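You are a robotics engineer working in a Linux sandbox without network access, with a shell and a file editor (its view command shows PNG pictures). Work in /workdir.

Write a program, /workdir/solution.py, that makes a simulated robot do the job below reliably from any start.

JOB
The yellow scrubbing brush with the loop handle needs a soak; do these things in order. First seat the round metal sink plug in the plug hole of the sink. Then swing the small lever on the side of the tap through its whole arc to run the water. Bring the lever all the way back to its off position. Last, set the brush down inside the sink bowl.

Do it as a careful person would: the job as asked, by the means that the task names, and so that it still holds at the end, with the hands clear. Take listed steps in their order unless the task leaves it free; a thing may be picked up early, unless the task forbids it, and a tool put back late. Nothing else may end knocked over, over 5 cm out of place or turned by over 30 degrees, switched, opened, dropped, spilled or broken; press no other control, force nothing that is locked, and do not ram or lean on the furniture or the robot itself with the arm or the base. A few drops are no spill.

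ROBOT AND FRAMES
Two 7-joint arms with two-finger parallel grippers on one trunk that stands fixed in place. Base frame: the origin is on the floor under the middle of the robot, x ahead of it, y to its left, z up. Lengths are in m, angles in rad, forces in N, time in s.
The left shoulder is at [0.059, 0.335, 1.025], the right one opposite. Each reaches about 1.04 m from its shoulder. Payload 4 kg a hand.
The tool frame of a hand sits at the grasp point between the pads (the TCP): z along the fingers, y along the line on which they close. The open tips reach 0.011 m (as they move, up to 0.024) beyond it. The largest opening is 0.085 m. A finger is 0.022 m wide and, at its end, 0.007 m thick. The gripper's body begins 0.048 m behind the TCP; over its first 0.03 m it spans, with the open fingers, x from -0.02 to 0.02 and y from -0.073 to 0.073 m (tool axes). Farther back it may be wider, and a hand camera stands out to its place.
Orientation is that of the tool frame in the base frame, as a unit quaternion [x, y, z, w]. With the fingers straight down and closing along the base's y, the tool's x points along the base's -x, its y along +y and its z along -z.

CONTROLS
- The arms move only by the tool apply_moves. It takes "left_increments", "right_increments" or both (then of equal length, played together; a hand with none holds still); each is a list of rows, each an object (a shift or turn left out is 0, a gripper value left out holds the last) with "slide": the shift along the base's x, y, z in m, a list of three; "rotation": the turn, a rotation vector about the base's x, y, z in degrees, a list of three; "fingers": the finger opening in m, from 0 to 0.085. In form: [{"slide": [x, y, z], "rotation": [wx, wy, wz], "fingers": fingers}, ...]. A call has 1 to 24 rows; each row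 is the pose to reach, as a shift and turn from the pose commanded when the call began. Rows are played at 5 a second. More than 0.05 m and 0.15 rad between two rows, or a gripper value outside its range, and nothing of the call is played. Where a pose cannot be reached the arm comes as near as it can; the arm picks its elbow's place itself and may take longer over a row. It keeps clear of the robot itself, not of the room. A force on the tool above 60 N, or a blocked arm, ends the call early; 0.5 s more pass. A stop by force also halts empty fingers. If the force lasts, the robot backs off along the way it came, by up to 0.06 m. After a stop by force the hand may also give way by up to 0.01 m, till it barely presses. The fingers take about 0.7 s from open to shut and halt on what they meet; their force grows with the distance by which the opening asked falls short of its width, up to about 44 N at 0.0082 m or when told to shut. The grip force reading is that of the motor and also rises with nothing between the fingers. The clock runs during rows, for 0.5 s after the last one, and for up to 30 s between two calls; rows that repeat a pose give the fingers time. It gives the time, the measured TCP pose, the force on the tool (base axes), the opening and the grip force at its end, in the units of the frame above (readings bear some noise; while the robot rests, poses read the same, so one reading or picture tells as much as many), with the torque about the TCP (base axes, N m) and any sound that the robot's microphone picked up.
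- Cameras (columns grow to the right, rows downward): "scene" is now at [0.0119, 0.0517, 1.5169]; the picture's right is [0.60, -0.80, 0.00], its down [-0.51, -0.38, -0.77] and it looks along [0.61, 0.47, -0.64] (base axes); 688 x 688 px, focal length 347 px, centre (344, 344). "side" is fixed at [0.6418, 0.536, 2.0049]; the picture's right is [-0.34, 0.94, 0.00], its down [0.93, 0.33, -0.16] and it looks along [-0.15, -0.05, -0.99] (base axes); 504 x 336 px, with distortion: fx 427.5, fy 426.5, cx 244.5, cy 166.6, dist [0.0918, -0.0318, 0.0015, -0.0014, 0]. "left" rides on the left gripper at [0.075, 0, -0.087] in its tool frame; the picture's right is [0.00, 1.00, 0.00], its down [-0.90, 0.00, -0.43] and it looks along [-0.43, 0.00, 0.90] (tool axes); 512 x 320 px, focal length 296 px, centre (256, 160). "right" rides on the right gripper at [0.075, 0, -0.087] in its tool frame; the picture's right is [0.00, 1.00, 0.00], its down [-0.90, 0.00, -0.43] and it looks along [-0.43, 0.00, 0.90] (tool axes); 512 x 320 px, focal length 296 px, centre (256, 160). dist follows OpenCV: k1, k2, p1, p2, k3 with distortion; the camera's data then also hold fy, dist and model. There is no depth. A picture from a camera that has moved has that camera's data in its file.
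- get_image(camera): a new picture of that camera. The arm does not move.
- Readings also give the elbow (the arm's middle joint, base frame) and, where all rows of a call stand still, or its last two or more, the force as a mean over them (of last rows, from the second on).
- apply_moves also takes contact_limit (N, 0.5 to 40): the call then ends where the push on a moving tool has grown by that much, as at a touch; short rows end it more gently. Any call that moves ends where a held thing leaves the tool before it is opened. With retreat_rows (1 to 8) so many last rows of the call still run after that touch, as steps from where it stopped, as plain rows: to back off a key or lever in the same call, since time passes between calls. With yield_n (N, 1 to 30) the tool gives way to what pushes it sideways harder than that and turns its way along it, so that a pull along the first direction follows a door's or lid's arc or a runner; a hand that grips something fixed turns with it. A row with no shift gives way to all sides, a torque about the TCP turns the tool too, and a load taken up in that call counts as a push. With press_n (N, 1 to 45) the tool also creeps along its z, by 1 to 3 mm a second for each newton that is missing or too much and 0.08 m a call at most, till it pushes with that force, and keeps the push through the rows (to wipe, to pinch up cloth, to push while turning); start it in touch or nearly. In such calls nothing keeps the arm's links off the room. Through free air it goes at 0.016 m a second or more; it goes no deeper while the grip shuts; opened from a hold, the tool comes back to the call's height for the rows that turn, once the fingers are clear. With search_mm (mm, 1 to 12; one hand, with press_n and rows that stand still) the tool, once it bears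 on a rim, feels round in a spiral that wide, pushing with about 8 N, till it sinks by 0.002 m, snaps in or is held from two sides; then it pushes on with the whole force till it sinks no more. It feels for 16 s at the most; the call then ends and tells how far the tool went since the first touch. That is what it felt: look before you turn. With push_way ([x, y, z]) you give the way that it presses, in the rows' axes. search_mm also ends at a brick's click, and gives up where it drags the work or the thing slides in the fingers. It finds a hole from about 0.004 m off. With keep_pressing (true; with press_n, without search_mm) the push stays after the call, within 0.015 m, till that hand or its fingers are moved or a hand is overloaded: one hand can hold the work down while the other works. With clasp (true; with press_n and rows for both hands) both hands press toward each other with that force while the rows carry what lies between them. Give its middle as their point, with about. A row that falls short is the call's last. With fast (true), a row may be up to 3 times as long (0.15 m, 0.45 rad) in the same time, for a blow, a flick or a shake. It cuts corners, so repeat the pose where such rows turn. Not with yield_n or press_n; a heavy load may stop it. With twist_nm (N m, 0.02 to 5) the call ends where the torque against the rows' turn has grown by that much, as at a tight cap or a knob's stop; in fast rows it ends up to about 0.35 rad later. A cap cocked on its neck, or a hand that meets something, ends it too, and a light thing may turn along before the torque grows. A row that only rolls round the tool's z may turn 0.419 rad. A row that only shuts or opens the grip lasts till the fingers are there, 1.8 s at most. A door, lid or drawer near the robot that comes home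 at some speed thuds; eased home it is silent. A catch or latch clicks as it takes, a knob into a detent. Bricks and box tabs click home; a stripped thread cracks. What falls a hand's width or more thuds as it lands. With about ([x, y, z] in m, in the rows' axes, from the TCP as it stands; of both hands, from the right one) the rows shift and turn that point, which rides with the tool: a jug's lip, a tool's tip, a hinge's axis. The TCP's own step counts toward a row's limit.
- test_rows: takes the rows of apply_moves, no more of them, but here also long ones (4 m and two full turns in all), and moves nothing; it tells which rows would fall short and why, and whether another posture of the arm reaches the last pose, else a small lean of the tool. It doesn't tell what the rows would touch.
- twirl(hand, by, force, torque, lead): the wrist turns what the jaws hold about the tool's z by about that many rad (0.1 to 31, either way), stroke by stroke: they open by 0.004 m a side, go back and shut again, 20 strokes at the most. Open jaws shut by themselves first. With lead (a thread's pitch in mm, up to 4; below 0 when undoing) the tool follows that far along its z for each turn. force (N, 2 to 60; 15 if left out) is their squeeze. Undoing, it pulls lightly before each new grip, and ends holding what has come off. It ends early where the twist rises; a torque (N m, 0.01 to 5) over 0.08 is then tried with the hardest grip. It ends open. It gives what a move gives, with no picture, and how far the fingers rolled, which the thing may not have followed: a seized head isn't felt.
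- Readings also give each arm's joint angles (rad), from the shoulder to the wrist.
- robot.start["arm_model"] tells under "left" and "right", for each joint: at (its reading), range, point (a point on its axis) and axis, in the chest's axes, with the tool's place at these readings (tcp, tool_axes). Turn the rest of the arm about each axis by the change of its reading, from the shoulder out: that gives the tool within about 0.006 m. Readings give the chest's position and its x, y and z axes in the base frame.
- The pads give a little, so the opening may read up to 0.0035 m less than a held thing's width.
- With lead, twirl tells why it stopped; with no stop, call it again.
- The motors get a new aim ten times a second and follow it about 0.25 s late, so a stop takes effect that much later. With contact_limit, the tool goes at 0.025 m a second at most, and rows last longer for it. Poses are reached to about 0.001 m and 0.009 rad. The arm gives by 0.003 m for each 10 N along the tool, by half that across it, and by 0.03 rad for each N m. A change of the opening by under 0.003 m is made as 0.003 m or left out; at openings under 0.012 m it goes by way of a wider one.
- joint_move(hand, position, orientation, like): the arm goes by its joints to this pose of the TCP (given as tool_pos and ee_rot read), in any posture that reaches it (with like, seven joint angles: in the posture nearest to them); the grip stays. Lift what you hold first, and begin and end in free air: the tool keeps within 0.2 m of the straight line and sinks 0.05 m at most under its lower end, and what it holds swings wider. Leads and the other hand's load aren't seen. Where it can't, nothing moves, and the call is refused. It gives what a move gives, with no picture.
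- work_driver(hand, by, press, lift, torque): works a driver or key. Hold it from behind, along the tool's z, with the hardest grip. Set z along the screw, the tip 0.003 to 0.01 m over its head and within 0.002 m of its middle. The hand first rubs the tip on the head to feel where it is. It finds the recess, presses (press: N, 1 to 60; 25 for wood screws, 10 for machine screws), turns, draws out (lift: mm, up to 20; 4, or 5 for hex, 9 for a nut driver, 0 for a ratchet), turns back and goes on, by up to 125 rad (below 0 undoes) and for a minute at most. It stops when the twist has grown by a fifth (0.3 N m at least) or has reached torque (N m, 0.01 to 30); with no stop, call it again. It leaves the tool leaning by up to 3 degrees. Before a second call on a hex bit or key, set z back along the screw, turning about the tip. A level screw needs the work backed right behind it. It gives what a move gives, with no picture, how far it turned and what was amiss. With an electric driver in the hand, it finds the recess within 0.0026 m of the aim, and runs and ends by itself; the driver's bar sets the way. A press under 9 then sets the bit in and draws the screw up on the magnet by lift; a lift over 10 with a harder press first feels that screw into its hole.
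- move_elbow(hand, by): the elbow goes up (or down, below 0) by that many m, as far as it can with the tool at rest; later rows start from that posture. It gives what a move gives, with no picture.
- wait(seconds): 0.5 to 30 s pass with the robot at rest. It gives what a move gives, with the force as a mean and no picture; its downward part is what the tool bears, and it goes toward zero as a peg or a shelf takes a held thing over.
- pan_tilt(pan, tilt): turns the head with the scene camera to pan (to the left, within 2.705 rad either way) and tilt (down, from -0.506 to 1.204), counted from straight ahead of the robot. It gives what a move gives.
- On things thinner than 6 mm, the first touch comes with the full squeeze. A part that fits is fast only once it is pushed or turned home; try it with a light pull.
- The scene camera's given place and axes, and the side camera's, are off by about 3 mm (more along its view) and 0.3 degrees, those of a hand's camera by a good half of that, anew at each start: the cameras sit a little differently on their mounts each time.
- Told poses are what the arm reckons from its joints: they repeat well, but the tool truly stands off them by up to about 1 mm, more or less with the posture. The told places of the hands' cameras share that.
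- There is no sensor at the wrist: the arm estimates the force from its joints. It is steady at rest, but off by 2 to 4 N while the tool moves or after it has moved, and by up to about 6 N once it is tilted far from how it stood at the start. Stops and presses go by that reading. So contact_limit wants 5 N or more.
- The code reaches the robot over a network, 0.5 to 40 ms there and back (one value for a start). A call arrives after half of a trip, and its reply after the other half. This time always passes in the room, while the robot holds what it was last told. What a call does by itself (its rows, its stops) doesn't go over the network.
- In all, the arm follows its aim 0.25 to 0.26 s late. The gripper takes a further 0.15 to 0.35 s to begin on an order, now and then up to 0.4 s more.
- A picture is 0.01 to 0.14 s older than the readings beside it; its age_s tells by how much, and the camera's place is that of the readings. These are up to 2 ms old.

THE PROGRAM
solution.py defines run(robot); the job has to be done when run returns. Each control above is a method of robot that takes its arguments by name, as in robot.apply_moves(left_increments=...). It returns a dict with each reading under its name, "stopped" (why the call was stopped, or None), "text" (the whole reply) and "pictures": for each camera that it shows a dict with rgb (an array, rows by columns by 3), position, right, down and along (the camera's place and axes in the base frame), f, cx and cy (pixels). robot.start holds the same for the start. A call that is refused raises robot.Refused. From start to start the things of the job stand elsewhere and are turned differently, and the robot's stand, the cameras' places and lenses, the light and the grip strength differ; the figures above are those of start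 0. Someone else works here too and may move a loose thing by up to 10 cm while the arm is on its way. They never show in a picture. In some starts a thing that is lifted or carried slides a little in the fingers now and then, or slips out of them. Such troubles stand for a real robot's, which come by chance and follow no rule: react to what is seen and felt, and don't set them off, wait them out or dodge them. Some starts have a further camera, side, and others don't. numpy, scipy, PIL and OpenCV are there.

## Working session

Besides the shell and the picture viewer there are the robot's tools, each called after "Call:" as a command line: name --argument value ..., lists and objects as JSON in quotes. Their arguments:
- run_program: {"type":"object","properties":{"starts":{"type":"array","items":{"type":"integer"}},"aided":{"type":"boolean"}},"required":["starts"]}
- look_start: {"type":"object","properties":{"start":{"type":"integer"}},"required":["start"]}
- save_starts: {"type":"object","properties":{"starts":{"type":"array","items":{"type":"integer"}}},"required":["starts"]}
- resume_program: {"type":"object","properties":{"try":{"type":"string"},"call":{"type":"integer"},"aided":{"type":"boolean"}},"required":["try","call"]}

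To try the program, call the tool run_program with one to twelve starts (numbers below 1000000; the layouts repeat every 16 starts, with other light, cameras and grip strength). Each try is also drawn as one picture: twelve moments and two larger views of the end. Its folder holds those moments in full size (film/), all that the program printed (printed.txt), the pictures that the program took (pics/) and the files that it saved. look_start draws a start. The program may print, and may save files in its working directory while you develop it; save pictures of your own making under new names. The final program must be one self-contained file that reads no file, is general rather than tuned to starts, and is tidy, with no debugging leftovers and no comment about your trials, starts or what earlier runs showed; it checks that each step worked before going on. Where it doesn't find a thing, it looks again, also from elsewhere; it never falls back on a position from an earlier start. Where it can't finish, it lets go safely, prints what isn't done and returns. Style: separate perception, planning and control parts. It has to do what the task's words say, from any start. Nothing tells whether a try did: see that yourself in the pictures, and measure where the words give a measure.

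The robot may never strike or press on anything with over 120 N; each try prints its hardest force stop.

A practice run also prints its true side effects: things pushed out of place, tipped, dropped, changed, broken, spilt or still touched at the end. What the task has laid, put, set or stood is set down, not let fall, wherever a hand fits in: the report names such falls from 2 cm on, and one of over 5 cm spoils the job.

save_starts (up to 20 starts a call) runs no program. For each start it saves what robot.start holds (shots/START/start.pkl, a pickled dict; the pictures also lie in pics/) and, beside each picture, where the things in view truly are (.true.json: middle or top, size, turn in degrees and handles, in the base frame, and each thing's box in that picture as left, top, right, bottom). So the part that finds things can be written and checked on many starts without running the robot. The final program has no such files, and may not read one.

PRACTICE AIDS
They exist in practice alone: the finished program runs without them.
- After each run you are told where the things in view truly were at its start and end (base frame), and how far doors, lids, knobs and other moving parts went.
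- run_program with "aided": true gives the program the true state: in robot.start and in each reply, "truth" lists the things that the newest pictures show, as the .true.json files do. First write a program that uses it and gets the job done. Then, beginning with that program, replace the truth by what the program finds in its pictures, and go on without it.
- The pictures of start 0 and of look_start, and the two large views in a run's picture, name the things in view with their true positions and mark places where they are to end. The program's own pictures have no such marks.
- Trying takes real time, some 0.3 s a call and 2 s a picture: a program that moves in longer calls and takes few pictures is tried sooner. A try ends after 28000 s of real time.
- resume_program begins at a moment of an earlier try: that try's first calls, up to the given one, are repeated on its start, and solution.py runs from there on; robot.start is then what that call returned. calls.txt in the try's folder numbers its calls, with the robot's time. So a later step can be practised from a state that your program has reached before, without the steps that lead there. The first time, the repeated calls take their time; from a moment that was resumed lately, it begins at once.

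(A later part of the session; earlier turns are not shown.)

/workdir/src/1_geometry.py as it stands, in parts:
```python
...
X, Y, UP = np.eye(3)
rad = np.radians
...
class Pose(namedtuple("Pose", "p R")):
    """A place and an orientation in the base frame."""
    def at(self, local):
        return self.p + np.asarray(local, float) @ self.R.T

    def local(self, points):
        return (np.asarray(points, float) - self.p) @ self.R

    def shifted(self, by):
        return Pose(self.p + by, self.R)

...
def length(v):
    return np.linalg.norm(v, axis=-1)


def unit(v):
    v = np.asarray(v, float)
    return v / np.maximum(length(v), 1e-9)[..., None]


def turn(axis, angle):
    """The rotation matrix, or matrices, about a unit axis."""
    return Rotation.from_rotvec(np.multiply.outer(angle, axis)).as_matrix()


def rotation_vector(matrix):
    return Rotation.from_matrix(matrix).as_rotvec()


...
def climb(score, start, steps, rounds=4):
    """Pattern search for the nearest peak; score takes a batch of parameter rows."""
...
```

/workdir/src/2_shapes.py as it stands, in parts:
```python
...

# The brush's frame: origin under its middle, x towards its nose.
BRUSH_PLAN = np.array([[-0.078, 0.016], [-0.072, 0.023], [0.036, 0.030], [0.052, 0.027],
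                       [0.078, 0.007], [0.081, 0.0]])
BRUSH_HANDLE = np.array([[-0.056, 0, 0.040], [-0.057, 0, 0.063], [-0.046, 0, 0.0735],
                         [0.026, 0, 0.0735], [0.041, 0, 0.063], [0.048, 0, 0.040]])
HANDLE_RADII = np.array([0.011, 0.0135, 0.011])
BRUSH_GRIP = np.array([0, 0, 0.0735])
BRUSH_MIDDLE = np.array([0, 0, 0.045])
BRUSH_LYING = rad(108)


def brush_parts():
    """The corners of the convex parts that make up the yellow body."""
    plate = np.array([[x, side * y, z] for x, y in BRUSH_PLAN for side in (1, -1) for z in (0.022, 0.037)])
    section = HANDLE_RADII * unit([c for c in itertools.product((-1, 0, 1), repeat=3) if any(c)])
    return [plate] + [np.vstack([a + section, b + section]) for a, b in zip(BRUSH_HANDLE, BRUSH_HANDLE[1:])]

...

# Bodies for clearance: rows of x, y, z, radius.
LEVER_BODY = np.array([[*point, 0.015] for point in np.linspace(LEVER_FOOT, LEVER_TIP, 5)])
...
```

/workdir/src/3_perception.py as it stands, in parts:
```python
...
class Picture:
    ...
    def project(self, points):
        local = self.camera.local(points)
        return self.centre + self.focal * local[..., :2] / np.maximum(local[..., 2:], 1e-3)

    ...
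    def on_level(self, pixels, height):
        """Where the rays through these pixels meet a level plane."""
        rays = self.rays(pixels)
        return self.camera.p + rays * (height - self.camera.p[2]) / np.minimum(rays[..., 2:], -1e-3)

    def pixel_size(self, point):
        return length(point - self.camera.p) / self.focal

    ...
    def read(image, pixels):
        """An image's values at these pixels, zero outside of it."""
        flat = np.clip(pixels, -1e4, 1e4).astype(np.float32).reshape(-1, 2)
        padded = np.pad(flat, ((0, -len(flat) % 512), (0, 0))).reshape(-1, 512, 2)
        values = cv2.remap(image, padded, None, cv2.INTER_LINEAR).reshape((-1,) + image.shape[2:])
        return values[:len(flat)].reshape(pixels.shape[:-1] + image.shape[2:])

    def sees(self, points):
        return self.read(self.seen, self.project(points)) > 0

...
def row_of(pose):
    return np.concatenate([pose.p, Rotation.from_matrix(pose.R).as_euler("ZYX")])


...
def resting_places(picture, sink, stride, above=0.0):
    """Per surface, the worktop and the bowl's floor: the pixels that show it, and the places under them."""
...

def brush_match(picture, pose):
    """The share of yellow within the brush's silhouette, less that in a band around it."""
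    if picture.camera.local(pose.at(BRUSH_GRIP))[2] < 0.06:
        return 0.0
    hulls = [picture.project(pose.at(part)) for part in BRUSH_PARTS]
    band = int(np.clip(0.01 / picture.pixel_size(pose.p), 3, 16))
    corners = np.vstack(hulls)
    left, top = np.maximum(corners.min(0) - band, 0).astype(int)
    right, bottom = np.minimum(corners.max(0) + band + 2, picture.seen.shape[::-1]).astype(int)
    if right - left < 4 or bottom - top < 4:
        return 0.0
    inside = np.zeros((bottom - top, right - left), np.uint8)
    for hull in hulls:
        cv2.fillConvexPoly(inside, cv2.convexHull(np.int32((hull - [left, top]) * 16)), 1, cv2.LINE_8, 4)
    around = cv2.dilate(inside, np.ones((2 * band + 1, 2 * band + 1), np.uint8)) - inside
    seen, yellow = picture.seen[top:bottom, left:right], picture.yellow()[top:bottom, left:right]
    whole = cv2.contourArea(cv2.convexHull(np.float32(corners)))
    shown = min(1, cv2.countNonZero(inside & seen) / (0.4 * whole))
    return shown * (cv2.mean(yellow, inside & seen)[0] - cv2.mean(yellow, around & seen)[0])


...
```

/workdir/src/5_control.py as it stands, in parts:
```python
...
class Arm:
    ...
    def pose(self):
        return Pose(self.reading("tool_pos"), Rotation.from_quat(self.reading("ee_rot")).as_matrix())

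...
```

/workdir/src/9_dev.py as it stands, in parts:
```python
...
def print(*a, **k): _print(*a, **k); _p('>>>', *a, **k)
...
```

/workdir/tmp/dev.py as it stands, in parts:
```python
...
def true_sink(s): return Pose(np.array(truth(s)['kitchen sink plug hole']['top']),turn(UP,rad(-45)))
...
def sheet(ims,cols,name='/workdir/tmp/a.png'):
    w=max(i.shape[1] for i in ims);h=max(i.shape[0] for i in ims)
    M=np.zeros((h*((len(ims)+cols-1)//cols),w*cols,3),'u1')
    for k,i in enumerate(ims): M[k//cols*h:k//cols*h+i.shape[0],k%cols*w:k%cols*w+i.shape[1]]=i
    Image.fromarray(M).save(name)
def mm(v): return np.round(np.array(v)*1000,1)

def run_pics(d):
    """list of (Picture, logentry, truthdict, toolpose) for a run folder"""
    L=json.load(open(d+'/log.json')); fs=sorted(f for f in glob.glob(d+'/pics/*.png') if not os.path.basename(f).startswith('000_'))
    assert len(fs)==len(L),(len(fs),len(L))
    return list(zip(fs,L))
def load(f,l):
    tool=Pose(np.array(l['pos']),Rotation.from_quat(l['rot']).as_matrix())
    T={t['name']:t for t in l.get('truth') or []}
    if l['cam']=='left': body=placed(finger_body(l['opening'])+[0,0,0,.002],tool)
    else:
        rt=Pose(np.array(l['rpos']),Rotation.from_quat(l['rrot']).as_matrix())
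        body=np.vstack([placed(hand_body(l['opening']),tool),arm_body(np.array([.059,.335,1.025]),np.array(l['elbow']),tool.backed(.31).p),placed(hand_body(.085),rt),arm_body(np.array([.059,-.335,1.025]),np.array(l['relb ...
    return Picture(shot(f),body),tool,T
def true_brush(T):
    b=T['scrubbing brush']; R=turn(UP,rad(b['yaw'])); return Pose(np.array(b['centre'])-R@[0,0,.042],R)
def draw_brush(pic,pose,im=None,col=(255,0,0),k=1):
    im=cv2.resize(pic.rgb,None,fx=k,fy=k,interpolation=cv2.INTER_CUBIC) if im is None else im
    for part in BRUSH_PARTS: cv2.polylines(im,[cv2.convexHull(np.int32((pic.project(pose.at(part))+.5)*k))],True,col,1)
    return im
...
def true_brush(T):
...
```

View /workdir/tmp/a.png

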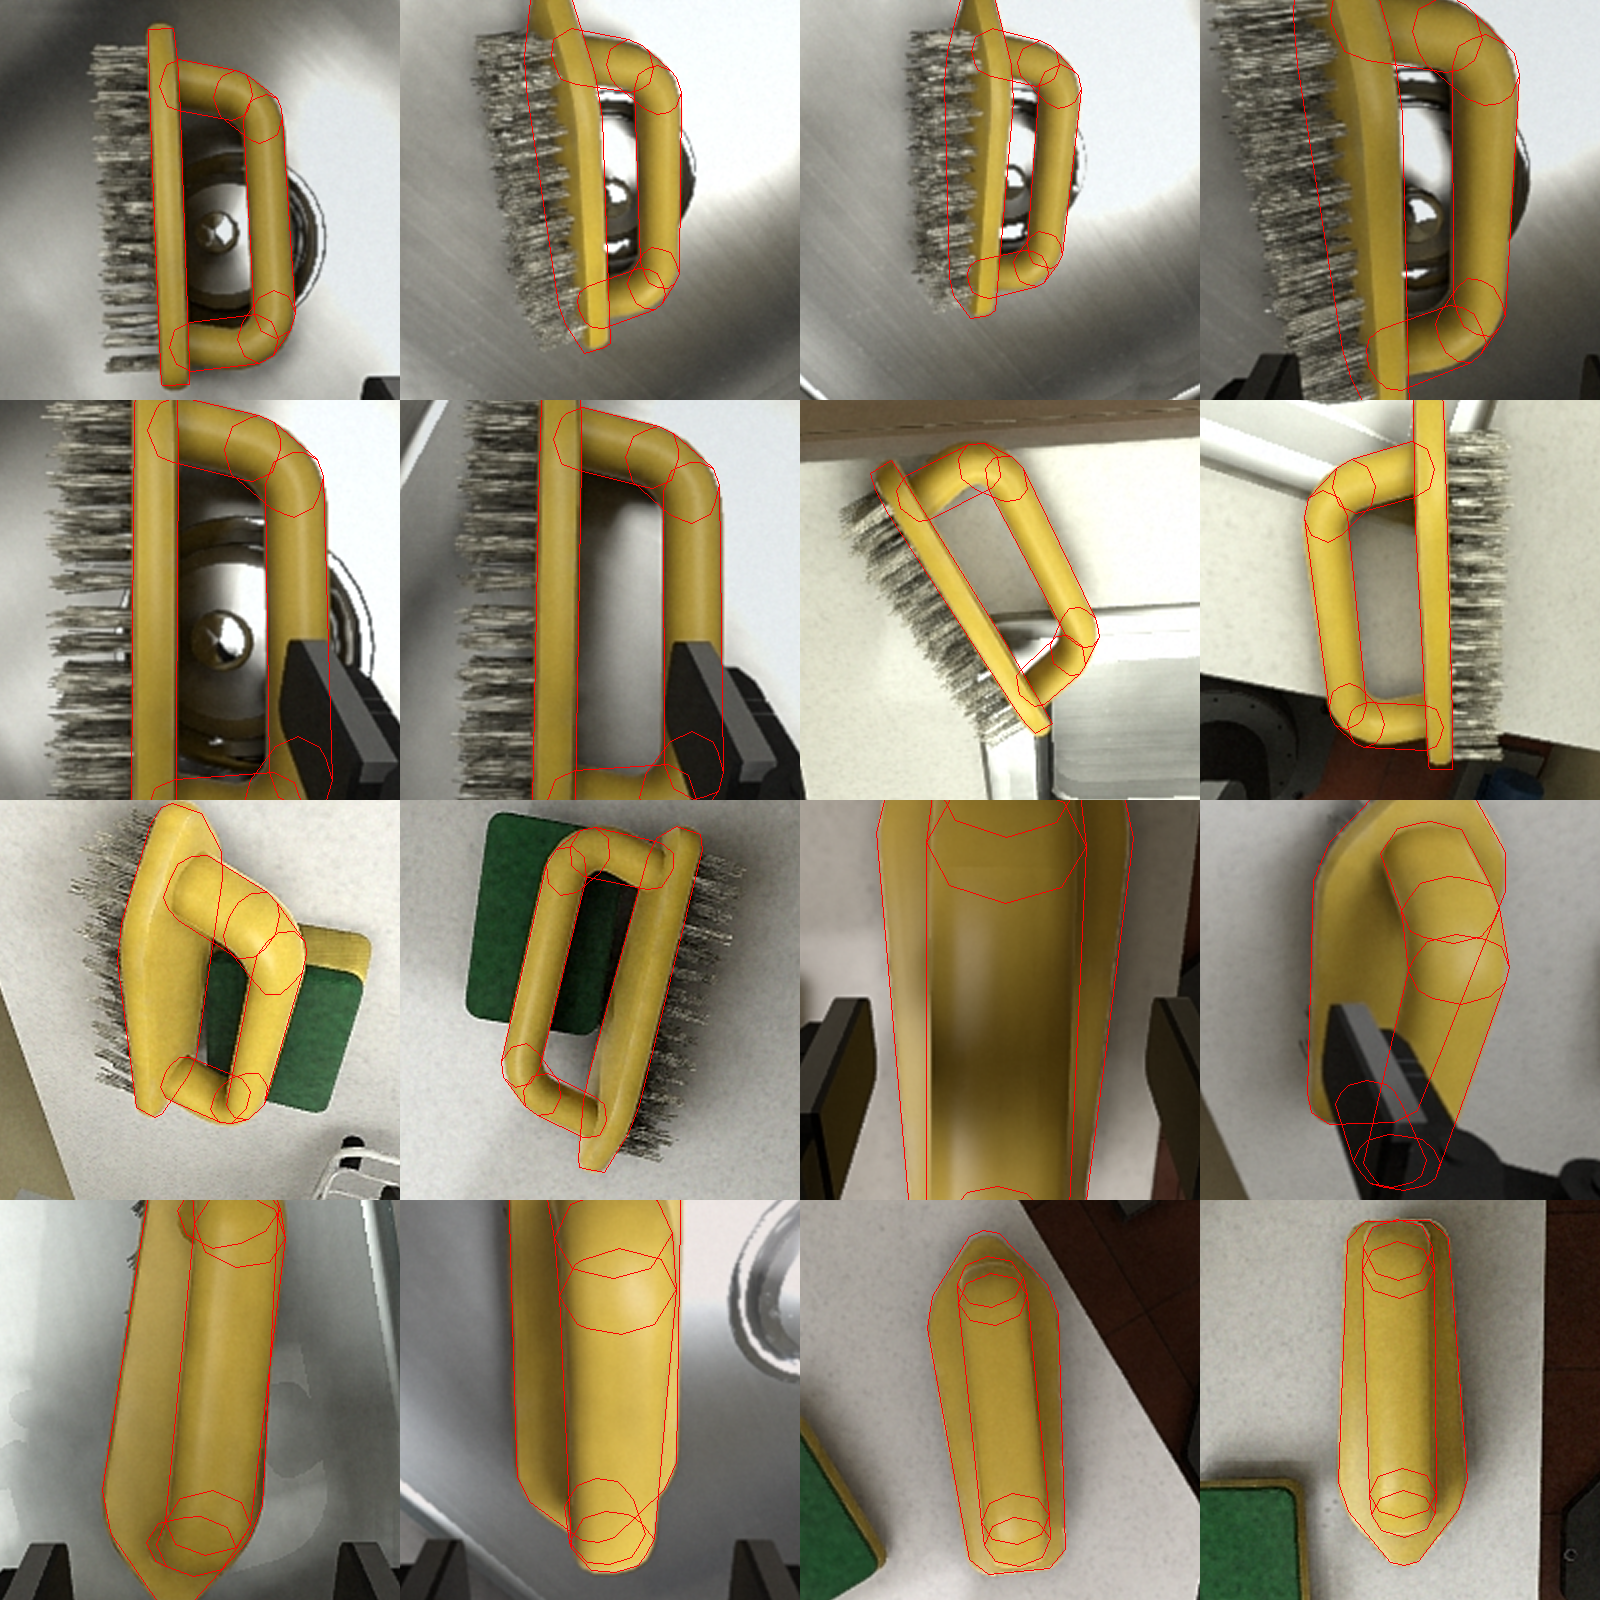

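```bash
cd /workdir && python3 - <<'E'
import re
p='src/2_shapes.py'; s=open(p).read()
a=s.index("# The brush's frame"); b=s.index("# Bodies for clearance")
s=s[:a]+'''# The brush's frame: origin under its middle, x towards its nose.
BRUSH_PLAN = np.array([[x, side * y, 0] for side in (1, -1) for x, y in (
    (-0.08, 0.0145), (-0.072, 0.023), (0.0385, 0.031), (0.053, 0.027), (0.0805, 0.006))])
BRUSH_PLATE = np.vstack([BRUSH_PLAN + 0.024 * UP, BRUSH_PLAN + 0.035 * UP])
BRISTLES = np.vstack([BRUSH_PLAN * [0.92, 0.92, 0], BRUSH_PLAN * [0.9, 0.85, 0] + 0.024 * UP])
HANDLE_AXIS = np.array([[-0.0645, 0, 0.037], [-0.062, 0, 0.0665], [-0.0515, 0, 0.0745],
                        [0.0375, 0, 0.0745], [0.049, 0, 0.0615], [0.055, 0, 0.037]])
HANDLE_SECTION = [0.0105, 0.014, 0.009] * unit([c for c in itertools.product((-1, 0, 1), repeat=3) if any(c)])
YELLOW_PARTS = [BRUSH_PLATE] + [np.vstack([a + HANDLE_SECTION, b + HANDLE_SECTION])
                                for a, b in zip(HANDLE_AXIS, HANDLE_AXIS[1:])]
BRUSH_CORNERS = np.vstack(YELLOW_PARTS + [BRISTLES])
BRUSH_GRIP = np.array([0, 0, 0.0735])
BRUSH_MIDDLE = np.array([0, 0, 0.045])
BRUSH_ROLLS = rad([0, 107, -107])

'''+s[b:]
open(p,'w').write(s)
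p='src/3_perception.py'; s=open(p).read()
a=s.index("def brush_match")
s=s[:a]+'''def silhouette(hulls, shape):
    mask = np.zeros(shape, np.uint8)
    for hull in hulls:
        cv2.fillConvexPoly(mask, cv2.convexHull(np.int32(hull * 16)), 1, cv2.LINE_8, 4)
    return mask


def brush_match(picture, pose):
    """The share of yellow within the brush's silhouette, less that in a band around it."""
    if picture.camera.local(pose.at(BRUSH_GRIP))[2] < 0.06:
        return 0.0
    hulls = [picture.project(pose.at(part)) for part in YELLOW_PARTS]
    band = int(np.clip(0.01 / picture.pixel_size(pose.p), 3, 16))
    corners = np.vstack(hulls)
    left, top = corner = np.maximum(corners.min(0) - band, 0).astype(int)
    right, bottom = np.minimum(corners.max(0) + band + 2, picture.seen.shape[::-1]).astype(int)
    if right - left < 4 or bottom - top < 4:
        return 0.0
    seen, yellow = picture.seen[top:bottom, left:right], picture.yellow()[top:bottom, left:right]
    inside = silhouette([hull - corner for hull in hulls], seen.shape)
    if pose.local(picture.camera.p)[2] < BRISTLES[:, 2].max():
        inside &= 1 - silhouette([picture.project(pose.at(BRISTLES)) - corner], seen.shape)
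    around = cv2.dilate(inside, np.ones((2 * band + 1, 2 * band + 1), np.uint8)) - inside
    whole = cv2.contourArea(cv2.convexHull(np.float32(corners)))
    shown = min(1, cv2.countNonZero(inside & seen) / (0.3 * whole))
    return shown * (cv2.mean(yellow, inside & seen)[0] - cv2.mean(yellow, around & seen)[0])


def resting_brush(row):
    """The brush's pose from a row: x and y of its middle, the height of its lowest point, yaw, pitch and roll."""
    orientation = Rotation.from_euler("ZYX", row[3:]).as_matrix()
    place = row[:3] - orientation @ BRUSH_MIDDLE
    place[2] = row[2] - (BRUSH_CORNERS @ orientation[2]).min()
    return Pose(place, orientation)


def fit_brush(picture, rest, loose=False):
    """Slide a resting brush onto the yellow; a loose one may also lean or lie on something low."""
    def score(rows):
        lift, lean = rows[:, 2] - rest[2], length(rows[:, 4:] - rest[4:])
        doubt = 0.03 * (rest[5] != 0) + 0.06 * loose + 0.05 * lean + np.maximum(1.5 * lift, -15 * lift)
        return [brush_match(picture, resting_brush(row)) for row in rows] - doubt

    steps = (0.005, 0.005, 0.005, 0.08, 0.12, 0.25) if loose else (0.008, 0.008, 0, 0.12, 0, 0)
    return climb(score, rest, steps)


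def guess_brushes(picture, sink):
    """Rows for rough resting poses on the picture's yellowest spots, the best first."""
    guesses = []
    for pixels, places in resting_places(picture, sink, 3, above=BRUSH_MIDDLE[2]):
        if not len(places):
            continue
        width = np.clip(0.025 / picture.pixel_size(places[len(places) // 2]), 4, 30)
        values = picture.read(cv2.GaussianBlur(picture.yellow() * picture.seen, (0, 0), width), pixels)
        for _ in range(4):
            if values.max() < 0.15:
                break
            place = places[np.argmax(values)]
            values[length(places - place) < 0.04] = 0
            guesses += [np.array([*place, yaw, 0, roll]) for yaw in rad(np.arange(0, 360, 20)) for roll in BRUSH_ROLLS]
    return sorted(guesses, key=lambda row: -brush_match(picture, resting_brush(row)))


def find_brushes(picture, sink):
    """Poses in which the brush may stand, lie or lean, each with its match, the best first."""
    guesses = guess_brushes(picture, sink)
    chosen = [row for roll in BRUSH_ROLLS for row in [row for row in guesses if row[5] == roll][:3]]
    fits = sorted((fit_brush(picture, row) for row in chosen), key=lambda fit: -fit[1])
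    fits += [fit_brush(picture, row * [1, 1, 1, 1, 1, -1] + [0, 0, 0, np.pi, 0, 0]) for row, _ in fits[:2]]
    fits.sort(key=lambda fit: -fit[1])
    if fits and 0.25 < fits[0][1] < 0.8 and picture.pixel_size(fits[0][0][:3]) < 0.0015:
        firsts = {row[5]: row for row, _ in reversed(fits)}
        fits += [fit_brush(picture, row, loose=True) for row in firsts.values()]
    return sorted(((resting_brush(row), match) for row, match in fits), key=lambda fit: -fit[1])
'''
open(p,'w').write(s)
E
sed -i 's/BRUSH_PARTS/YELLOW_PARTS/' tmp/dev.py
cat > tmp/t13.py <<'E'
exec(open('/workdir/tmp/dev.py').read())
import pickle
V=pickle.load(open('/workdir/tmp/brushviews.pkl','rb'))
mode=sys.argv[1]
V=[v for v in V if (v[4]>10)==(mode=='ly')]
bad=[]
for f,l,vis,dist,tilt in V:
    pic,tool,T=load(f,l); P=true_brush(T); s=int(f.split('start')[1].split('/')[0])
    sink=true_sink(s).shifted([-.001,-.002,.0046])
    t=time.time(); F=find_brushes(pic,sink); t=time.time()-t
    if not F: print(f[-30:],'none'); continue
    Q,m=F[0]; ang=np.degrees(length(rotation_vector(Q.R@P.R.T))); ang=min(ang,np.degrees(length(rotation_vector(Q.R@turn(UP,np.pi)@P.R.T)))+.001)
    e=Q.at(BRUSH_MIDDLE)-P.at(BRUSH_MIDDLE)
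    flag=ang>10 or length(e[:2])>.006 or abs(e[2]-.004)>.007 or m<.6
    if flag or mode=='ly': print(f[-29:-9],l['who'][:10],f'vis{vis:.2f} d{dist:.2f} m{m:.2f} (true {brush_match(pic,P):.2f})',mm(e),round(ang,1),np.degrees(row_of(Q)[4:]).round(),f'{t:.1f}s','BAD' if flag else '')
    if flag: bad.append(draw_brush(pic,Q))
print(len(V),len(bad))
if bad: sheet(bad[:12],3,f'/workdir/tmp/{mode}.png')
E
(python3 tmp/t13.py ly > tmp/o1.txt &  python3 tmp/t13.py st > tmp/o2.txt; wait); cat tmp/o1.txt tmp/o2.txt
```

```text
009_start12/pics/085 try_view<s vis0.72 d0.48 m0.68 (true 0.68) [ 1.7 -4.9 -0.8] 0.7 [  0. 107.] 0.7s 
009_start12/pics/089 approach<p vis1.00 d0.27 m0.54 (true 0.80) [ 8.7 -3.5 17.5] 107.1 [0. 0.] 1.6s BAD
009_start12/pics/092 approach<p vis0.95 d0.28 m0.77 (true 0.76) [-0.9 -0.2 -0.8] 0.4 [  0. 107.] 1.2s 
009_start12/pics/094 approach<p vis1.00 d0.27 m0.54 (true 0.78) [ 8.4 -2.5 17.5] 107.1 [0. 0.] 1.7s BAD
009_start12/pics/097 try_view<s vis0.95 d0.32 m0.75 (true 0.75) [-1.4  0.9 -0.8] 0.4 [  0. 107.] 1.4s 
009_start12/pics/101 approach<p vis1.00 d0.28 m0.58 (true 0.77) [ 18.2 -12.7  -0.8] 146.0 [  0. 107.] 1.4s BAD
009_start12/pics/105 approach<p vis1.00 d0.27 m0.77 (true 0.78) [ 0.5  1.1 -0.8] 1.9 [  0. 107.] 1.5s 
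009_start12/pics/107 approach<p vis0.95 d0.28 m0.77 (true 0.74) [-1.4  0.4 -0.8] 0.4 [  0. 107.] 1.5s 
009_start12/pics/110 approach<p vis1.00 d0.26 m0.56 (true 0.76) [ 9.4 -7.6 17.5] 107.0 [0. 0.] 2.1s BAD
009_start12/pics/112 approach<p vis0.95 d0.28 m0.76 (true 0.77) [-0.6 -0.2 -0.8] 0.4 [  0. 107.] 1.4s 
009_start12/pics/114 approach<p vis0.92 d0.20 m0.76 (true 0.76) [-0.9  0.2 -0.8] 0.4 [  0. 107.] 1.8s 
009_start12/pics/117 approach<p vis1.00 d0.27 m0.55 (true 0.77) [ 9.2 -6.6 17.5] 107.0 [0. 0.] 1.7s BAD
009_start12/pics/119 approach<p vis0.89 d0.19 m0.76 (true 0.79) [ 0.1  0.4 -0.8] 1.0 [  0. 107.] 1.7s 
009_start12/pics/122 still_ther vis0.49 d0.14 m0.78 (true 0.80) [-0.7  0.7 -0.8] 1.0 [  0. 107.] 1.5s 
009_start12/pics/133 put_brush< vis0.82 d0.20 m0.82 (true 0.87) [ 1.  -1.   6.1] 1.4 [  0. 107.] 0.8s 
/009_start8/pics/085 try_view<s vis1.00 d0.30 m0.84 (true 0.80) [-3.7 -2.2  4.2] 0.9 [   0. -107.] 0.8s 
/009_start8/pics/088 try_view<s vis0.94 d0.32 m0.85 (true 0.83) [-4.7 -2.5  4.2] 2.6 [   0. -107.] 0.7s 
/009_start8/pics/092 approach<p vis1.00 d0.27 m0.53 (true 0.77) [-17.6  -1.   17. ] 162.0 [ 15. -91.] 1.7s BAD
/009_start8/pics/094 try_view<s vis1.00 d0.33 m0.79 (true 0.70) [3.7 0.7 4.2] 0.0 [   0. -107.] 1.2s 
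/009_start8/pics/096 approach<p vis1.00 d0.29 m0.82 (true 0.69) [3.1 1.7 4.2] 0.0 [   0. -107.] 0.9s 
/009_start8/pics/098 approach<p vis0.97 d0.21 m0.84 (true 0.70) [3.8 2.2 4.2] 0.0 [   0. -107.] 1.1s 
/009_start8/pics/101 approach<p vis0.97 d0.27 m0.54 (true 0.83) [-19.   -1.5  18.8] 162.1 [ 17. -91.] 1.9s BAD
/009_start8/pics/103 try_view<s vis1.00 d0.33 m0.78 (true 0.68) [3.6 0.7 4.2] 0.6 [   0. -107.] 1.2s 
/009_start8/pics/105 approach<p vis1.00 d0.27 m0.38 (true 0.83) [  5.9 -37.8  25.8] 71.0 [ -22. -128.] 1.6s BAD
/009_start8/pics/108 try_view<s vis1.00 d0.31 m0.83 (true 0.81) [-1.8  1.9  4.2] 2.0 [   0. -107.] 0.6s 
/009_start8/pics/115 try_view<s vis0.97 d0.32 m0.85 (true 0.82) [-4.  -1.9  4.2] 2.8 [   0. -107.] 0.7s 
/009_start8/pics/119 approach<p vis1.00 d0.27 m0.53 (true 0.80) [-19.2   0.4  19.1] 160.5 [ 17. -93.] 1.7s BAD
/009_start8/pics/121 try_view<s vis1.00 d0.33 m0.80 (true 0.68) [4.  1.2 4.2] 0.8 [   0. -107.] 1.2s 
/009_start8/pics/123 approach<p vis1.00 d0.29 m0.82 (true 0.77) [2.2 0.9 4.2] 0.0 [   0. -107.] 0.8s 
/009_start8/pics/126 approach<p vis0.96 d0.27 m0.53 (true 0.79) [-18.9  -0.6  19.5] 162.2 [ 15. -91.] 1.5s BAD
/009_start8/pics/128 try_view<s vis1.00 d0.33 m0.80 (true 0.69) [3.3 0.1 4.2] 0.0 [   0. -107.] 1.4s 
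/009_start8/pics/130 approach<p vis1.00 d0.29 m0.83 (true 0.74) [3.3 2.2 4.2] 0.0 [   0. -107.] 0.9s 
/009_start8/pics/132 approach<p vis0.98 d0.27 m0.53 (true 0.80) [-19.6   0.   18.5] 160.3 [ 17. -93.] 1.6s BAD
/009_start8/pics/134 try_view<s vis1.00 d0.33 m0.79 (true 0.67) [ 3.  -0.1  4.2] 1.1 [   0. -107.] 1.3s 
/009_start8/pics/137 approach<p vis1.00 d0.29 m0.83 (true 0.75) [2.4 1.2 4.2] 0.0 [   0. -107.] 0.8s 
/009_start9/pics/082 try_view<s vis0.53 d0.29 m0.57 (true 0.82) [19.9  2.7 -2.8] 172.4 [ 2. 94.] 1.4s BAD
/009_start9/pics/086 approach<p vis1.00 d0.26 m0.63 (true 0.89) [-5.4 14.9 23.1] 87.1 [-9. -9.] 1.4s BAD
/009_start9/pics/090 approach<p vis1.00 d0.28 m0.81 (true 0.90) [ 1.1 -1.5  2.5] 0.9 [-1. 78.] 1.6s 
/009_start9/pics/092 try_view<s vis1.00 d0.28 m0.40 (true 0.90) [-10.6 -17.2  11. ] 78.0 [0. 0.] 1.5s BAD
/009_start9/pics/096 approach<p vis0.98 d0.26 m0.61 (true 0.88) [-5.6 14.1 23. ] 90.7 [ -8. -13.] 1.4s BAD
/009_start9/pics/099 approach<p vis0.96 d0.27 m0.76 (true 0.85) [-2.5  1.5  3. ] 0.5 [ 0. 78.] 1.6s 
/009_start9/pics/101 try_view<s vis1.00 d0.28 m0.76 (true 0.85) [-2.2  1.6  2.5] 1.0 [-1. 78.] 1.8s 
/009_start9/pics/108 try_view<s vis1.00 d0.32 m0.62 (true 0.61) [-4.5 -6.3 11. ] 78.2 [0. 0.] 1.0s BAD
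43 16
/008_start1/pics/011 approach<p vis0.92 d0.34 m0.93 (true 0.93) [-6.6  4.7  4.6] 1.4 [0. 0.] 0.7s BAD
009_start11/pics/086 try_view<s vis0.66 d0.24 m0.83 (true 0.77) [71.5 19.4  4.6] 51.7 [0. 0.] 0.7s BAD
009_start12/pics/011 approach<p vis0.83 d0.37 m0.67 (true 0.64) [-6.5  4.6  4.6] 0.3 [0. 0.] 1.3s BAD
009_start12/pics/064 approach<p vis1.00 d0.20 m0.94 (true 0.75) [ 1.4 -6.3  4.6] 0.6 [0. 0.] 1.0s BAD
90 4
```

```bash
cd /workdir && python3 - <<'E'
p='src/3_perception.py'; s=open(p).read()
a=s.index("def fit_brush")
s=s[:a]+'''def fit_brush(picture, start):
    """Move a rough row onto the yellow. Unless it stands or lies flat, the brush may rest on something low."""
    flat = start[5] in BRUSH_ROLLS

    def score(rows):
        lift = rows[:, 2] - start[2]
        doubt = 0.03 * (start[5] != 0) + 0.07 * (not flat) + 0.08 * abs(rows[:, 4]) + np.maximum(1.5 * lift, -15 * lift)
        return [brush_match(picture, resting_brush(row)) for row in rows] - doubt

    row, match = climb(score, start, (0.005, 0.005, 0, 0.1, 0, 0) if flat else (0.004, 0.004, 0.004, 0.08, 0.1, 0.2))
    return resting_brush(row), match


def yellow_spots(picture, sink):
    """Places on the worktop and in the bowl over which the picture shows much yellow."""
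    for pixels, places in resting_places(picture, sink, 3, above=BRUSH_MIDDLE[2]):
        if len(places):
            width = np.clip(0.025 / picture.pixel_size(places[len(places) // 2]), 4, 30)
            values = picture.read(cv2.GaussianBlur(picture.yellow() * picture.seen, (0, 0), width), pixels)
            for _ in range(3):
                if values.max() > 0.15:
                    yield (place := places[np.argmax(values)])
                    values[length(places - place) < 0.08] = 0


def rough_brushes(picture, spot, roll):
    """For every heading: the row near a spot at which the brush covers the most yellow and the least else."""
    half, reach = 40, 20
    zoom, centre = picture.pixel_size(spot + BRUSH_MIDDLE) / 0.003, picture.project(spot + BRUSH_MIDDLE)
    window = cv2.warpAffine((2 * picture.yellow() - 1) * picture.seen,
                            np.column_stack([zoom * np.eye(2), half + reach - zoom * centre]), (2 * (half + reach),) * 2)
    for yaw in rad(np.arange(0, 360, 15)):
        row = np.array([*spot, yaw, 0, roll])
        pose = resting_brush(row)
        middle = picture.project(pose.at(BRUSH_MIDDLE))
        hulls = [half + zoom * (picture.project(pose.at(part)) - middle) for part in YELLOW_PARTS]
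        cover = cv2.matchTemplate(window, np.float32(silhouette(hulls, (2 * half,) * 2)), cv2.TM_CCORR)
        shift = np.array(cv2.minMaxLoc(cover)[3]) - reach
        row[:2] = picture.on_level(centre + shift / zoom, pose.at(BRUSH_MIDDLE)[2])[:2]
        yield row


def find_brushes(picture, sink):
    """Poses in which the brush may stand, lie or lean, each with its match, the best first."""
    spots, fits = list(yellow_spots(picture, sink)), []
    for rolls, count in ((BRUSH_ROLLS, 3), (LEANING_ROLLS, 1)):
        for roll in rolls:
            rows = [row for spot in spots for row in rough_brushes(picture, spot, roll)]
            rows.sort(key=lambda row: -brush_match(picture, resting_brush(row)))
            fits += [fit_brush(picture, row) for row in rows[:count]]
        fits.sort(key=lambda fit: -fit[1])
        if not fits or not 0.25 < fits[0][1] < 0.75 or picture.pixel_size(fits[0][0].p) > 0.0015:
            break
    return fits
'''
open(p,'w').write(s)
p='src/2_shapes.py'; s=open(p).read()
s=s.replace("BRUSH_ROLLS = rad([0, 107, -107])","BRUSH_ROLLS, LEANING_ROLLS = rad([0, 107, -107]), rad([20, -20, 80, -80])")
open(p,'w').write(s)
E
(python3 tmp/t13.py ly > tmp/o1.txt &  python3 tmp/t13.py st > tmp/o2.txt; wait); cat tmp/o1.txt tmp/o2.txt
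```

```text
009_start12/pics/085 try_view<s vis0.72 d0.48 m0.68 (true 0.68) [ 2.2 -2.2 -0.8] 1.3 [  0. 107.] 0.8s 
009_start12/pics/089 approach<p vis1.00 d0.27 m0.79 (true 0.80) [ 0.1  1.1 -0.8] 0.8 [  0. 107.] 0.7s 
009_start12/pics/092 approach<p vis0.95 d0.28 m0.77 (true 0.76) [-1.2  0.7 -0.8] 0.8 [  0. 107.] 0.8s 
009_start12/pics/094 approach<p vis1.00 d0.27 m0.79 (true 0.78) [ 0.2  1.3 -0.8] 1.6 [  0. 107.] 0.7s 
009_start12/pics/097 try_view<s vis0.95 d0.32 m0.75 (true 0.75) [-1.   0.4 -0.8] 0.1 [  0. 107.] 1.9s 
009_start12/pics/101 approach<p vis1.00 d0.28 m0.76 (true 0.77) [ 0.8 -1.2 -0.8] 0.6 [  0. 107.] 0.8s 
009_start12/pics/105 approach<p vis1.00 d0.27 m0.78 (true 0.78) [ 0.5  0.6 -0.8] 0.9 [  0. 107.] 0.7s 
009_start12/pics/107 approach<p vis0.95 d0.28 m0.76 (true 0.74) [-1.2 -0.8 -0.8] 0.1 [  0. 107.] 0.8s 
009_start12/pics/110 approach<p vis1.00 d0.26 m0.77 (true 0.76) [ 0.6  1.3 -0.8] 1.6 [  0. 107.] 0.7s 
009_start12/pics/112 approach<p vis0.95 d0.28 m0.76 (true 0.77) [-0.3  0.6 -0.8] 0.8 [  0. 107.] 0.7s 
009_start12/pics/114 approach<p vis0.92 d0.20 m0.76 (true 0.76) [-0.6  0.3 -0.8] 0.8 [  0. 107.] 0.9s 
009_start12/pics/117 approach<p vis1.00 d0.27 m0.78 (true 0.77) [ 0.4  1.  -0.8] 1.6 [  0. 107.] 0.7s 
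009_start12/pics/119 approach<p vis0.89 d0.19 m0.77 (true 0.79) [-0.4  0.6 -0.8] 0.8 [  0. 107.] 0.8s 
009_start12/pics/122 still_ther vis0.49 d0.14 m0.78 (true 0.80) [-0.4  0.8 -0.8] 0.8 [  0. 107.] 0.9s 
009_start12/pics/133 put_brush< vis0.82 d0.20 m0.82 (true 0.87) [ 1.1 -0.2  6.1] 1.6 [  0. 107.] 1.0s 
/009_start8/pics/085 try_view<s vis1.00 d0.30 m0.85 (true 0.80) [-3.5 -2.3  4.2] 1.6 [   0. -107.] 0.9s 
/009_start8/pics/088 try_view<s vis0.94 d0.32 m0.85 (true 0.83) [-4.4 -2.6  4.2] 2.3 [   0. -107.] 1.0s 
/009_start8/pics/092 approach<p vis1.00 d0.27 m0.84 (true 0.77) [1.4 1.5 4.2] 0.9 [   0. -107.] 0.8s 
/009_start8/pics/094 try_view<s vis1.00 d0.33 m0.80 (true 0.70) [3.5 0.2 4.2] 0.6 [   0. -107.] 0.8s 
/009_start8/pics/096 approach<p vis1.00 d0.29 m0.83 (true 0.69) [3.5 2.  4.2] 0.8 [   0. -107.] 0.8s 
/009_start8/pics/098 approach<p vis0.97 d0.21 m0.84 (true 0.70) [3.6 2.2 4.2] 0.2 [   0. -107.] 0.8s 
/009_start8/pics/101 approach<p vis0.97 d0.27 m0.83 (true 0.83) [0.7 1.8 4.2] 1.6 [   0. -107.] 0.9s 
/009_start8/pics/103 try_view<s vis1.00 d0.33 m0.79 (true 0.68) [3.4 0.4 4.2] 0.6 [   0. -107.] 0.8s 
/009_start8/pics/105 approach<p vis1.00 d0.27 m0.84 (true 0.83) [0.7 2.2 4.2] 0.9 [   0. -107.] 0.8s 
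/009_start8/pics/108 try_view<s vis1.00 d0.31 m0.83 (true 0.81) [-2.1  2.2  4.2] 1.6 [   0. -107.] 0.7s 
/009_start8/pics/115 try_view<s vis0.97 d0.32 m0.86 (true 0.82) [-3.8 -1.4  4.2] 3.0 [   0. -107.] 0.9s 
/009_start8/pics/119 approach<p vis1.00 d0.27 m0.85 (true 0.80) [1.1 1.2 4.2] 0.8 [   0. -107.] 0.9s 
/009_start8/pics/121 try_view<s vis1.00 d0.33 m0.80 (true 0.68) [3.7 0.8 4.2] 0.6 [   0. -107.] 0.8s 
/009_start8/pics/123 approach<p vis1.00 d0.29 m0.83 (true 0.77) [2.5 1.8 4.2] 0.2 [   0. -107.] 0.8s 
/009_start8/pics/126 approach<p vis0.96 d0.27 m0.84 (true 0.79) [1.6 1.5 4.2] 0.9 [   0. -107.] 0.7s 
/009_start8/pics/128 try_view<s vis1.00 d0.33 m0.79 (true 0.69) [ 3.3 -0.4  4.2] 0.6 [   0. -107.] 0.9s 
/009_start8/pics/130 approach<p vis1.00 d0.29 m0.83 (true 0.74) [3.2 2.4 4.2] 0.2 [   0. -107.] 0.7s 
/009_start8/pics/132 approach<p vis0.98 d0.27 m0.85 (true 0.80) [1.5 1.4 4.2] 0.8 [   0. -107.] 0.9s 
/009_start8/pics/134 try_view<s vis1.00 d0.33 m0.79 (true 0.67) [3.8 0.6 4.2] 0.6 [   0. -107.] 0.8s 
/009_start8/pics/137 approach<p vis1.00 d0.29 m0.83 (true 0.75) [2.8 2.1 4.2] 0.1 [   0. -107.] 0.8s 
/009_start9/pics/082 try_view<s vis0.53 d0.29 m0.75 (true 0.82) [ 0.7 -0.9  2. ] 3.3 [-3. 77.] 1.5s 
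/009_start9/pics/086 approach<p vis1.00 d0.26 m0.81 (true 0.89) [-3.   3.3  2.8] 0.6 [ 0. 79.] 2.1s 
/009_start9/pics/090 approach<p vis1.00 d0.28 m0.83 (true 0.90) [ 1.9 -1.9  2.4] 2.3 [-2. 77.] 2.1s 
/009_start9/pics/092 try_view<s vis1.00 d0.28 m0.83 (true 0.90) [ 1.5 -2.1  2.4] 2.3 [-2. 77.] 1.9s 
/009_start9/pics/096 approach<p vis0.98 d0.26 m0.80 (true 0.88) [-2.   2.   1.9] 2.0 [ 0. 80.] 2.3s 
/009_start9/pics/099 approach<p vis0.96 d0.27 m0.77 (true 0.85) [-2.1  1.3  3.2] 1.0 [-1. 77.] 2.2s 
/009_start9/pics/101 try_view<s vis1.00 d0.28 m0.78 (true 0.85) [-2.6  2.3  3.2] 1.0 [-1. 77.] 2.2s 
/009_start9/pics/108 try_view<s vis1.00 d0.32 m0.65 (true 0.61) [-6.1 -5.4  4.7] 2.7 [ 0. 76.] 2.0s BAD
43 1
/008_start1/pics/011 approach<p vis0.92 d0.34 m0.93 (true 0.93) [-6.7  4.7  4.6] 0.7 [0. 0.] 0.7s BAD
009_start11/pics/086 try_view<s vis0.66 d0.24 m0.91 (true 0.77) [-4.2  7.8  4.6] 1.0 [0. 0.] 0.7s BAD
009_start12/pics/011 approach<p vis0.83 d0.37 m0.67 (true 0.64) [-6.   4.7  4.6] 0.9 [0. 0.] 1.9s BAD
009_start12/pics/064 approach<p vis1.00 d0.20 m0.94 (true 0.75) [ 2.  -6.2  4.6] 0.9 [0. 0.] 0.9s BAD
90 4
```

```bash
cd /workdir; grep -h refine_sink runs/0{09,10}*/dev.txt | cut -c1-110; cat > tmp/t14.py <<'E'
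exec(open('/workdir/tmp/dev.py').read())
# false positive check for brush over all logged pictures
part=int(sys.argv[1]); out=[]; bad=[]
for d in sorted(glob.glob('/workdir/runs/0*_start*'))[part::2]:
    if not os.path.exists(d+'/log.json'): continue
    try: R=run_pics(d)
    except AssertionError: continue
    s=int(d.split('start')[1]); sink=true_sink(s).shifted([-.001,-.002,.002]); last=None
    for i,(f,l) in enumerate(R):
        T={t['name']:t for t in l.get('truth') or []}
        if 'scrubbing brush' in T: last=true_brush(T)
        if last is None or i>30: continue
        pic,tool,T=load(f,l)
        vis=pic.sees(last.at(BRUSH_CORNERS)).mean()
        if l['cam']=='left' and vis>.45 and 'scrubbing brush' in T: continue
        F=find_brushes(pic,sink)
        if not F: continue
        Q,m=F[0]; e=length(Q.at(BRUSH_MIDDLE)-last.at(BRUSH_MIDDLE)); ang=np.degrees(length(rotation_vector(Q.R@last.R.T)))
        wrong=e>.025 or min(ang,abs(180-ang))>15
        if (wrong and m>.35) or (l['cam']=='scene' and m<.7):
            print(f[-29:-4],l['who'][:12],f'vis{vis:.2f} m{m:.2f} e{e:.3f} ang{ang:.0f}',np.degrees(row_of(Q)[4:]).round(),'WRONG' if wrong else '')
            if wrong and m>.45: bad.append(draw_brush(pic,Q)[:320,:512] if l['cam']=='left' else draw_brush(pic,Q)[150:470,100:612])
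if bad: sheet(bad[:9],3,f'/workdir/tmp/fp{part}.png')
E
(python3 tmp/t14.py 0 > tmp/o1.txt &  python3 tmp/t14.py 1 > tmp/o2.txt; wait); cat tmp/o1.txt tmp/o2.txt
```

```text
    = refine_sink [0.3966, 0.7633, 0.7413] ypr[-44.9, 0.0, 0.0] m=0.88 ERR [-1.4, -2.7, 1.3] yaw -45.0 tilt No
    = refine_sink [0.3964, 0.7653, 0.7402] ypr[-44.8, 0.0, 0.0] m=0.87 ERR [-1.6, -0.7, 0.2] yaw -45.0 tilt No
    = refine_sink [0.3958, 0.7653, 0.7405] ypr[-45.0, 0.0, 0.0] m=0.88 ERR [-2.2, -0.7, 0.5] yaw -45.0 tilt No
    = refine_sink [0.3977, 0.7671, 0.7403] ypr[-44.7, 0.0, 0.0] m=0.88 ERR [-0.3, 1.1, 0.3] yaw -45.0 tilt Non
    = refine_sink [0.3977, 0.7628, 0.7387] ypr[-44.9, 0.0, 0.0] m=0.85 ERR [-0.3, -3.2, -1.3] yaw -45.0 tilt N
    = refine_sink [0.3938, 0.7635, 0.7401] ypr[-44.8, 0.0, 0.0] m=0.84 ERR [-4.2, -2.5, 0.1] yaw -45.0 tilt No
    = refine_sink [0.3965, 0.7636, 0.7446] ypr[-45.1, 0.0, 0.0] m=0.89 ERR [-1.5, -2.4, 4.6] yaw -45.0 tilt No
    = refine_sink [0.3936, 0.7676, 0.7393] ypr[-44.8, 0.0, 0.0] m=0.90 ERR [-4.4, 1.6, -0.7] yaw -45.0 tilt No
    = refine_sink [0.3983, 0.7626, 0.7375] ypr[-44.9, 0.0, 0.0] m=0.88 ERR [0.3, -3.4, -2.5] yaw -45.0 tilt No
/008_start3/pics/006_left measure_sink vis0.00 m0.72 e0.163 ang167 [   0. -107.] WRONG
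/008_start3/pics/014_left approach<pic vis0.05 m0.73 e0.038 ang157 [ -6. 100.] WRONG
/008_start5/pics/006_left measure_sink vis0.00 m0.69 e0.233 ang109 [   0. -107.] WRONG
009_start10/pics/011_left approach<pic vis0.13 m0.37 e0.056 ang80 [0. 0.] WRONG
009_start12/pics/014_left approach<pic vis0.03 m0.47 e0.141 ang161 [0. 0.] WRONG
009_start12/pics/017_left still_there< vis0.00 m0.50 e0.190 ang139 [0. 0.] WRONG
009_start12/pics/029_left approach<pic vis0.00 m0.49 e0.193 ang180 [0. 0.] WRONG
009_start12/pics/032_left approach<pic vis0.00 m0.46 e0.195 ang0 [0. 0.] WRONG
/009_start8/pics/006_left measure_sink vis0.00 m0.67 e0.214 ang117 [  0. 107.] WRONG
/009_start8/pics/014_left approach<pic vis0.00 m0.38 e0.208 ang155 [   0. -154.] WRONG
/009_start8/pics/017_left still_there< vis0.00 m0.37 e0.218 ang173 [  7. 116.] WRONG
010_start13/pics/014_left approach<pic vis0.10 m0.67 e0.037 ang150 [ -3. 119.] WRONG
010_start13/pics/017_left still_there< vis0.00 m0.42 e0.231 ang124 [  0. 107.] WRONG
010_start15/pics/014_left approach<pic vis0.00 m0.36 e0.116 ang161 [   0. -107.] WRONG
010_start15/pics/017_left still_there< vis0.00 m0.41 e0.164 ang169 [  0. 107.] WRONG
/007_start0/pics/006_left measure_sink vis0.00 m0.47 e0.214 ang166 [   0. -107.] WRONG
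/008_start2/pics/006_left measure_sink vis0.00 m0.74 e0.184 ang144 [   0. -107.] WRONG
/008_start2/pics/014_left approach<pic vis0.12 m0.75 e0.063 ang65 [0. 0.] WRONG
/008_start4/pics/006_left measure_sink vis0.00 m0.44 e0.231 ang163 [   0. -107.] WRONG
/008_start4/pics/011_left approach<pic vis0.06 m0.86 e0.028 ang4 [0. 0.] WRONG
/008_start6/pics/011_left approach<pic vis0.00 m0.48 e0.171 ang3 [0. 0.] WRONG
009_start11/pics/006_left measure_sink vis0.00 m0.62 e0.223 ang145 [   0. -107.] WRONG
009_start11/pics/033_left approach<pic vis0.00 m0.63 e0.201 ang121 [  0. 107.] WRONG
009_start11/pics/065_left try_view<sea vis0.02 m0.56 e0.184 ang76 [0. 0.] WRONG
009_start11/pics/083_left put_brush<pl vis0.21 m0.47 e0.044 ang59 [0. 0.] WRONG
/009_start7/pics/006_left measure_sink vis0.00 m0.52 e0.177 ang107 [   0. -107.] WRONG
/009_start7/pics/032_left approach<pic vis0.04 m0.39 e0.019 ang108 [   0. -107.] WRONG
/009_start9/pics/029_left approach<pic vis0.33 m0.84 e0.047 ang129 [  -0. -107.] WRONG
/009_start9/pics/032_left approach<pic vis0.05 m0.74 e0.021 ang110 [  0. 107.] WRONG
009_start9/pics/103_scene search<pick_ vis1.00 m0.65 e0.010 ang176 [0. 0.] 
```

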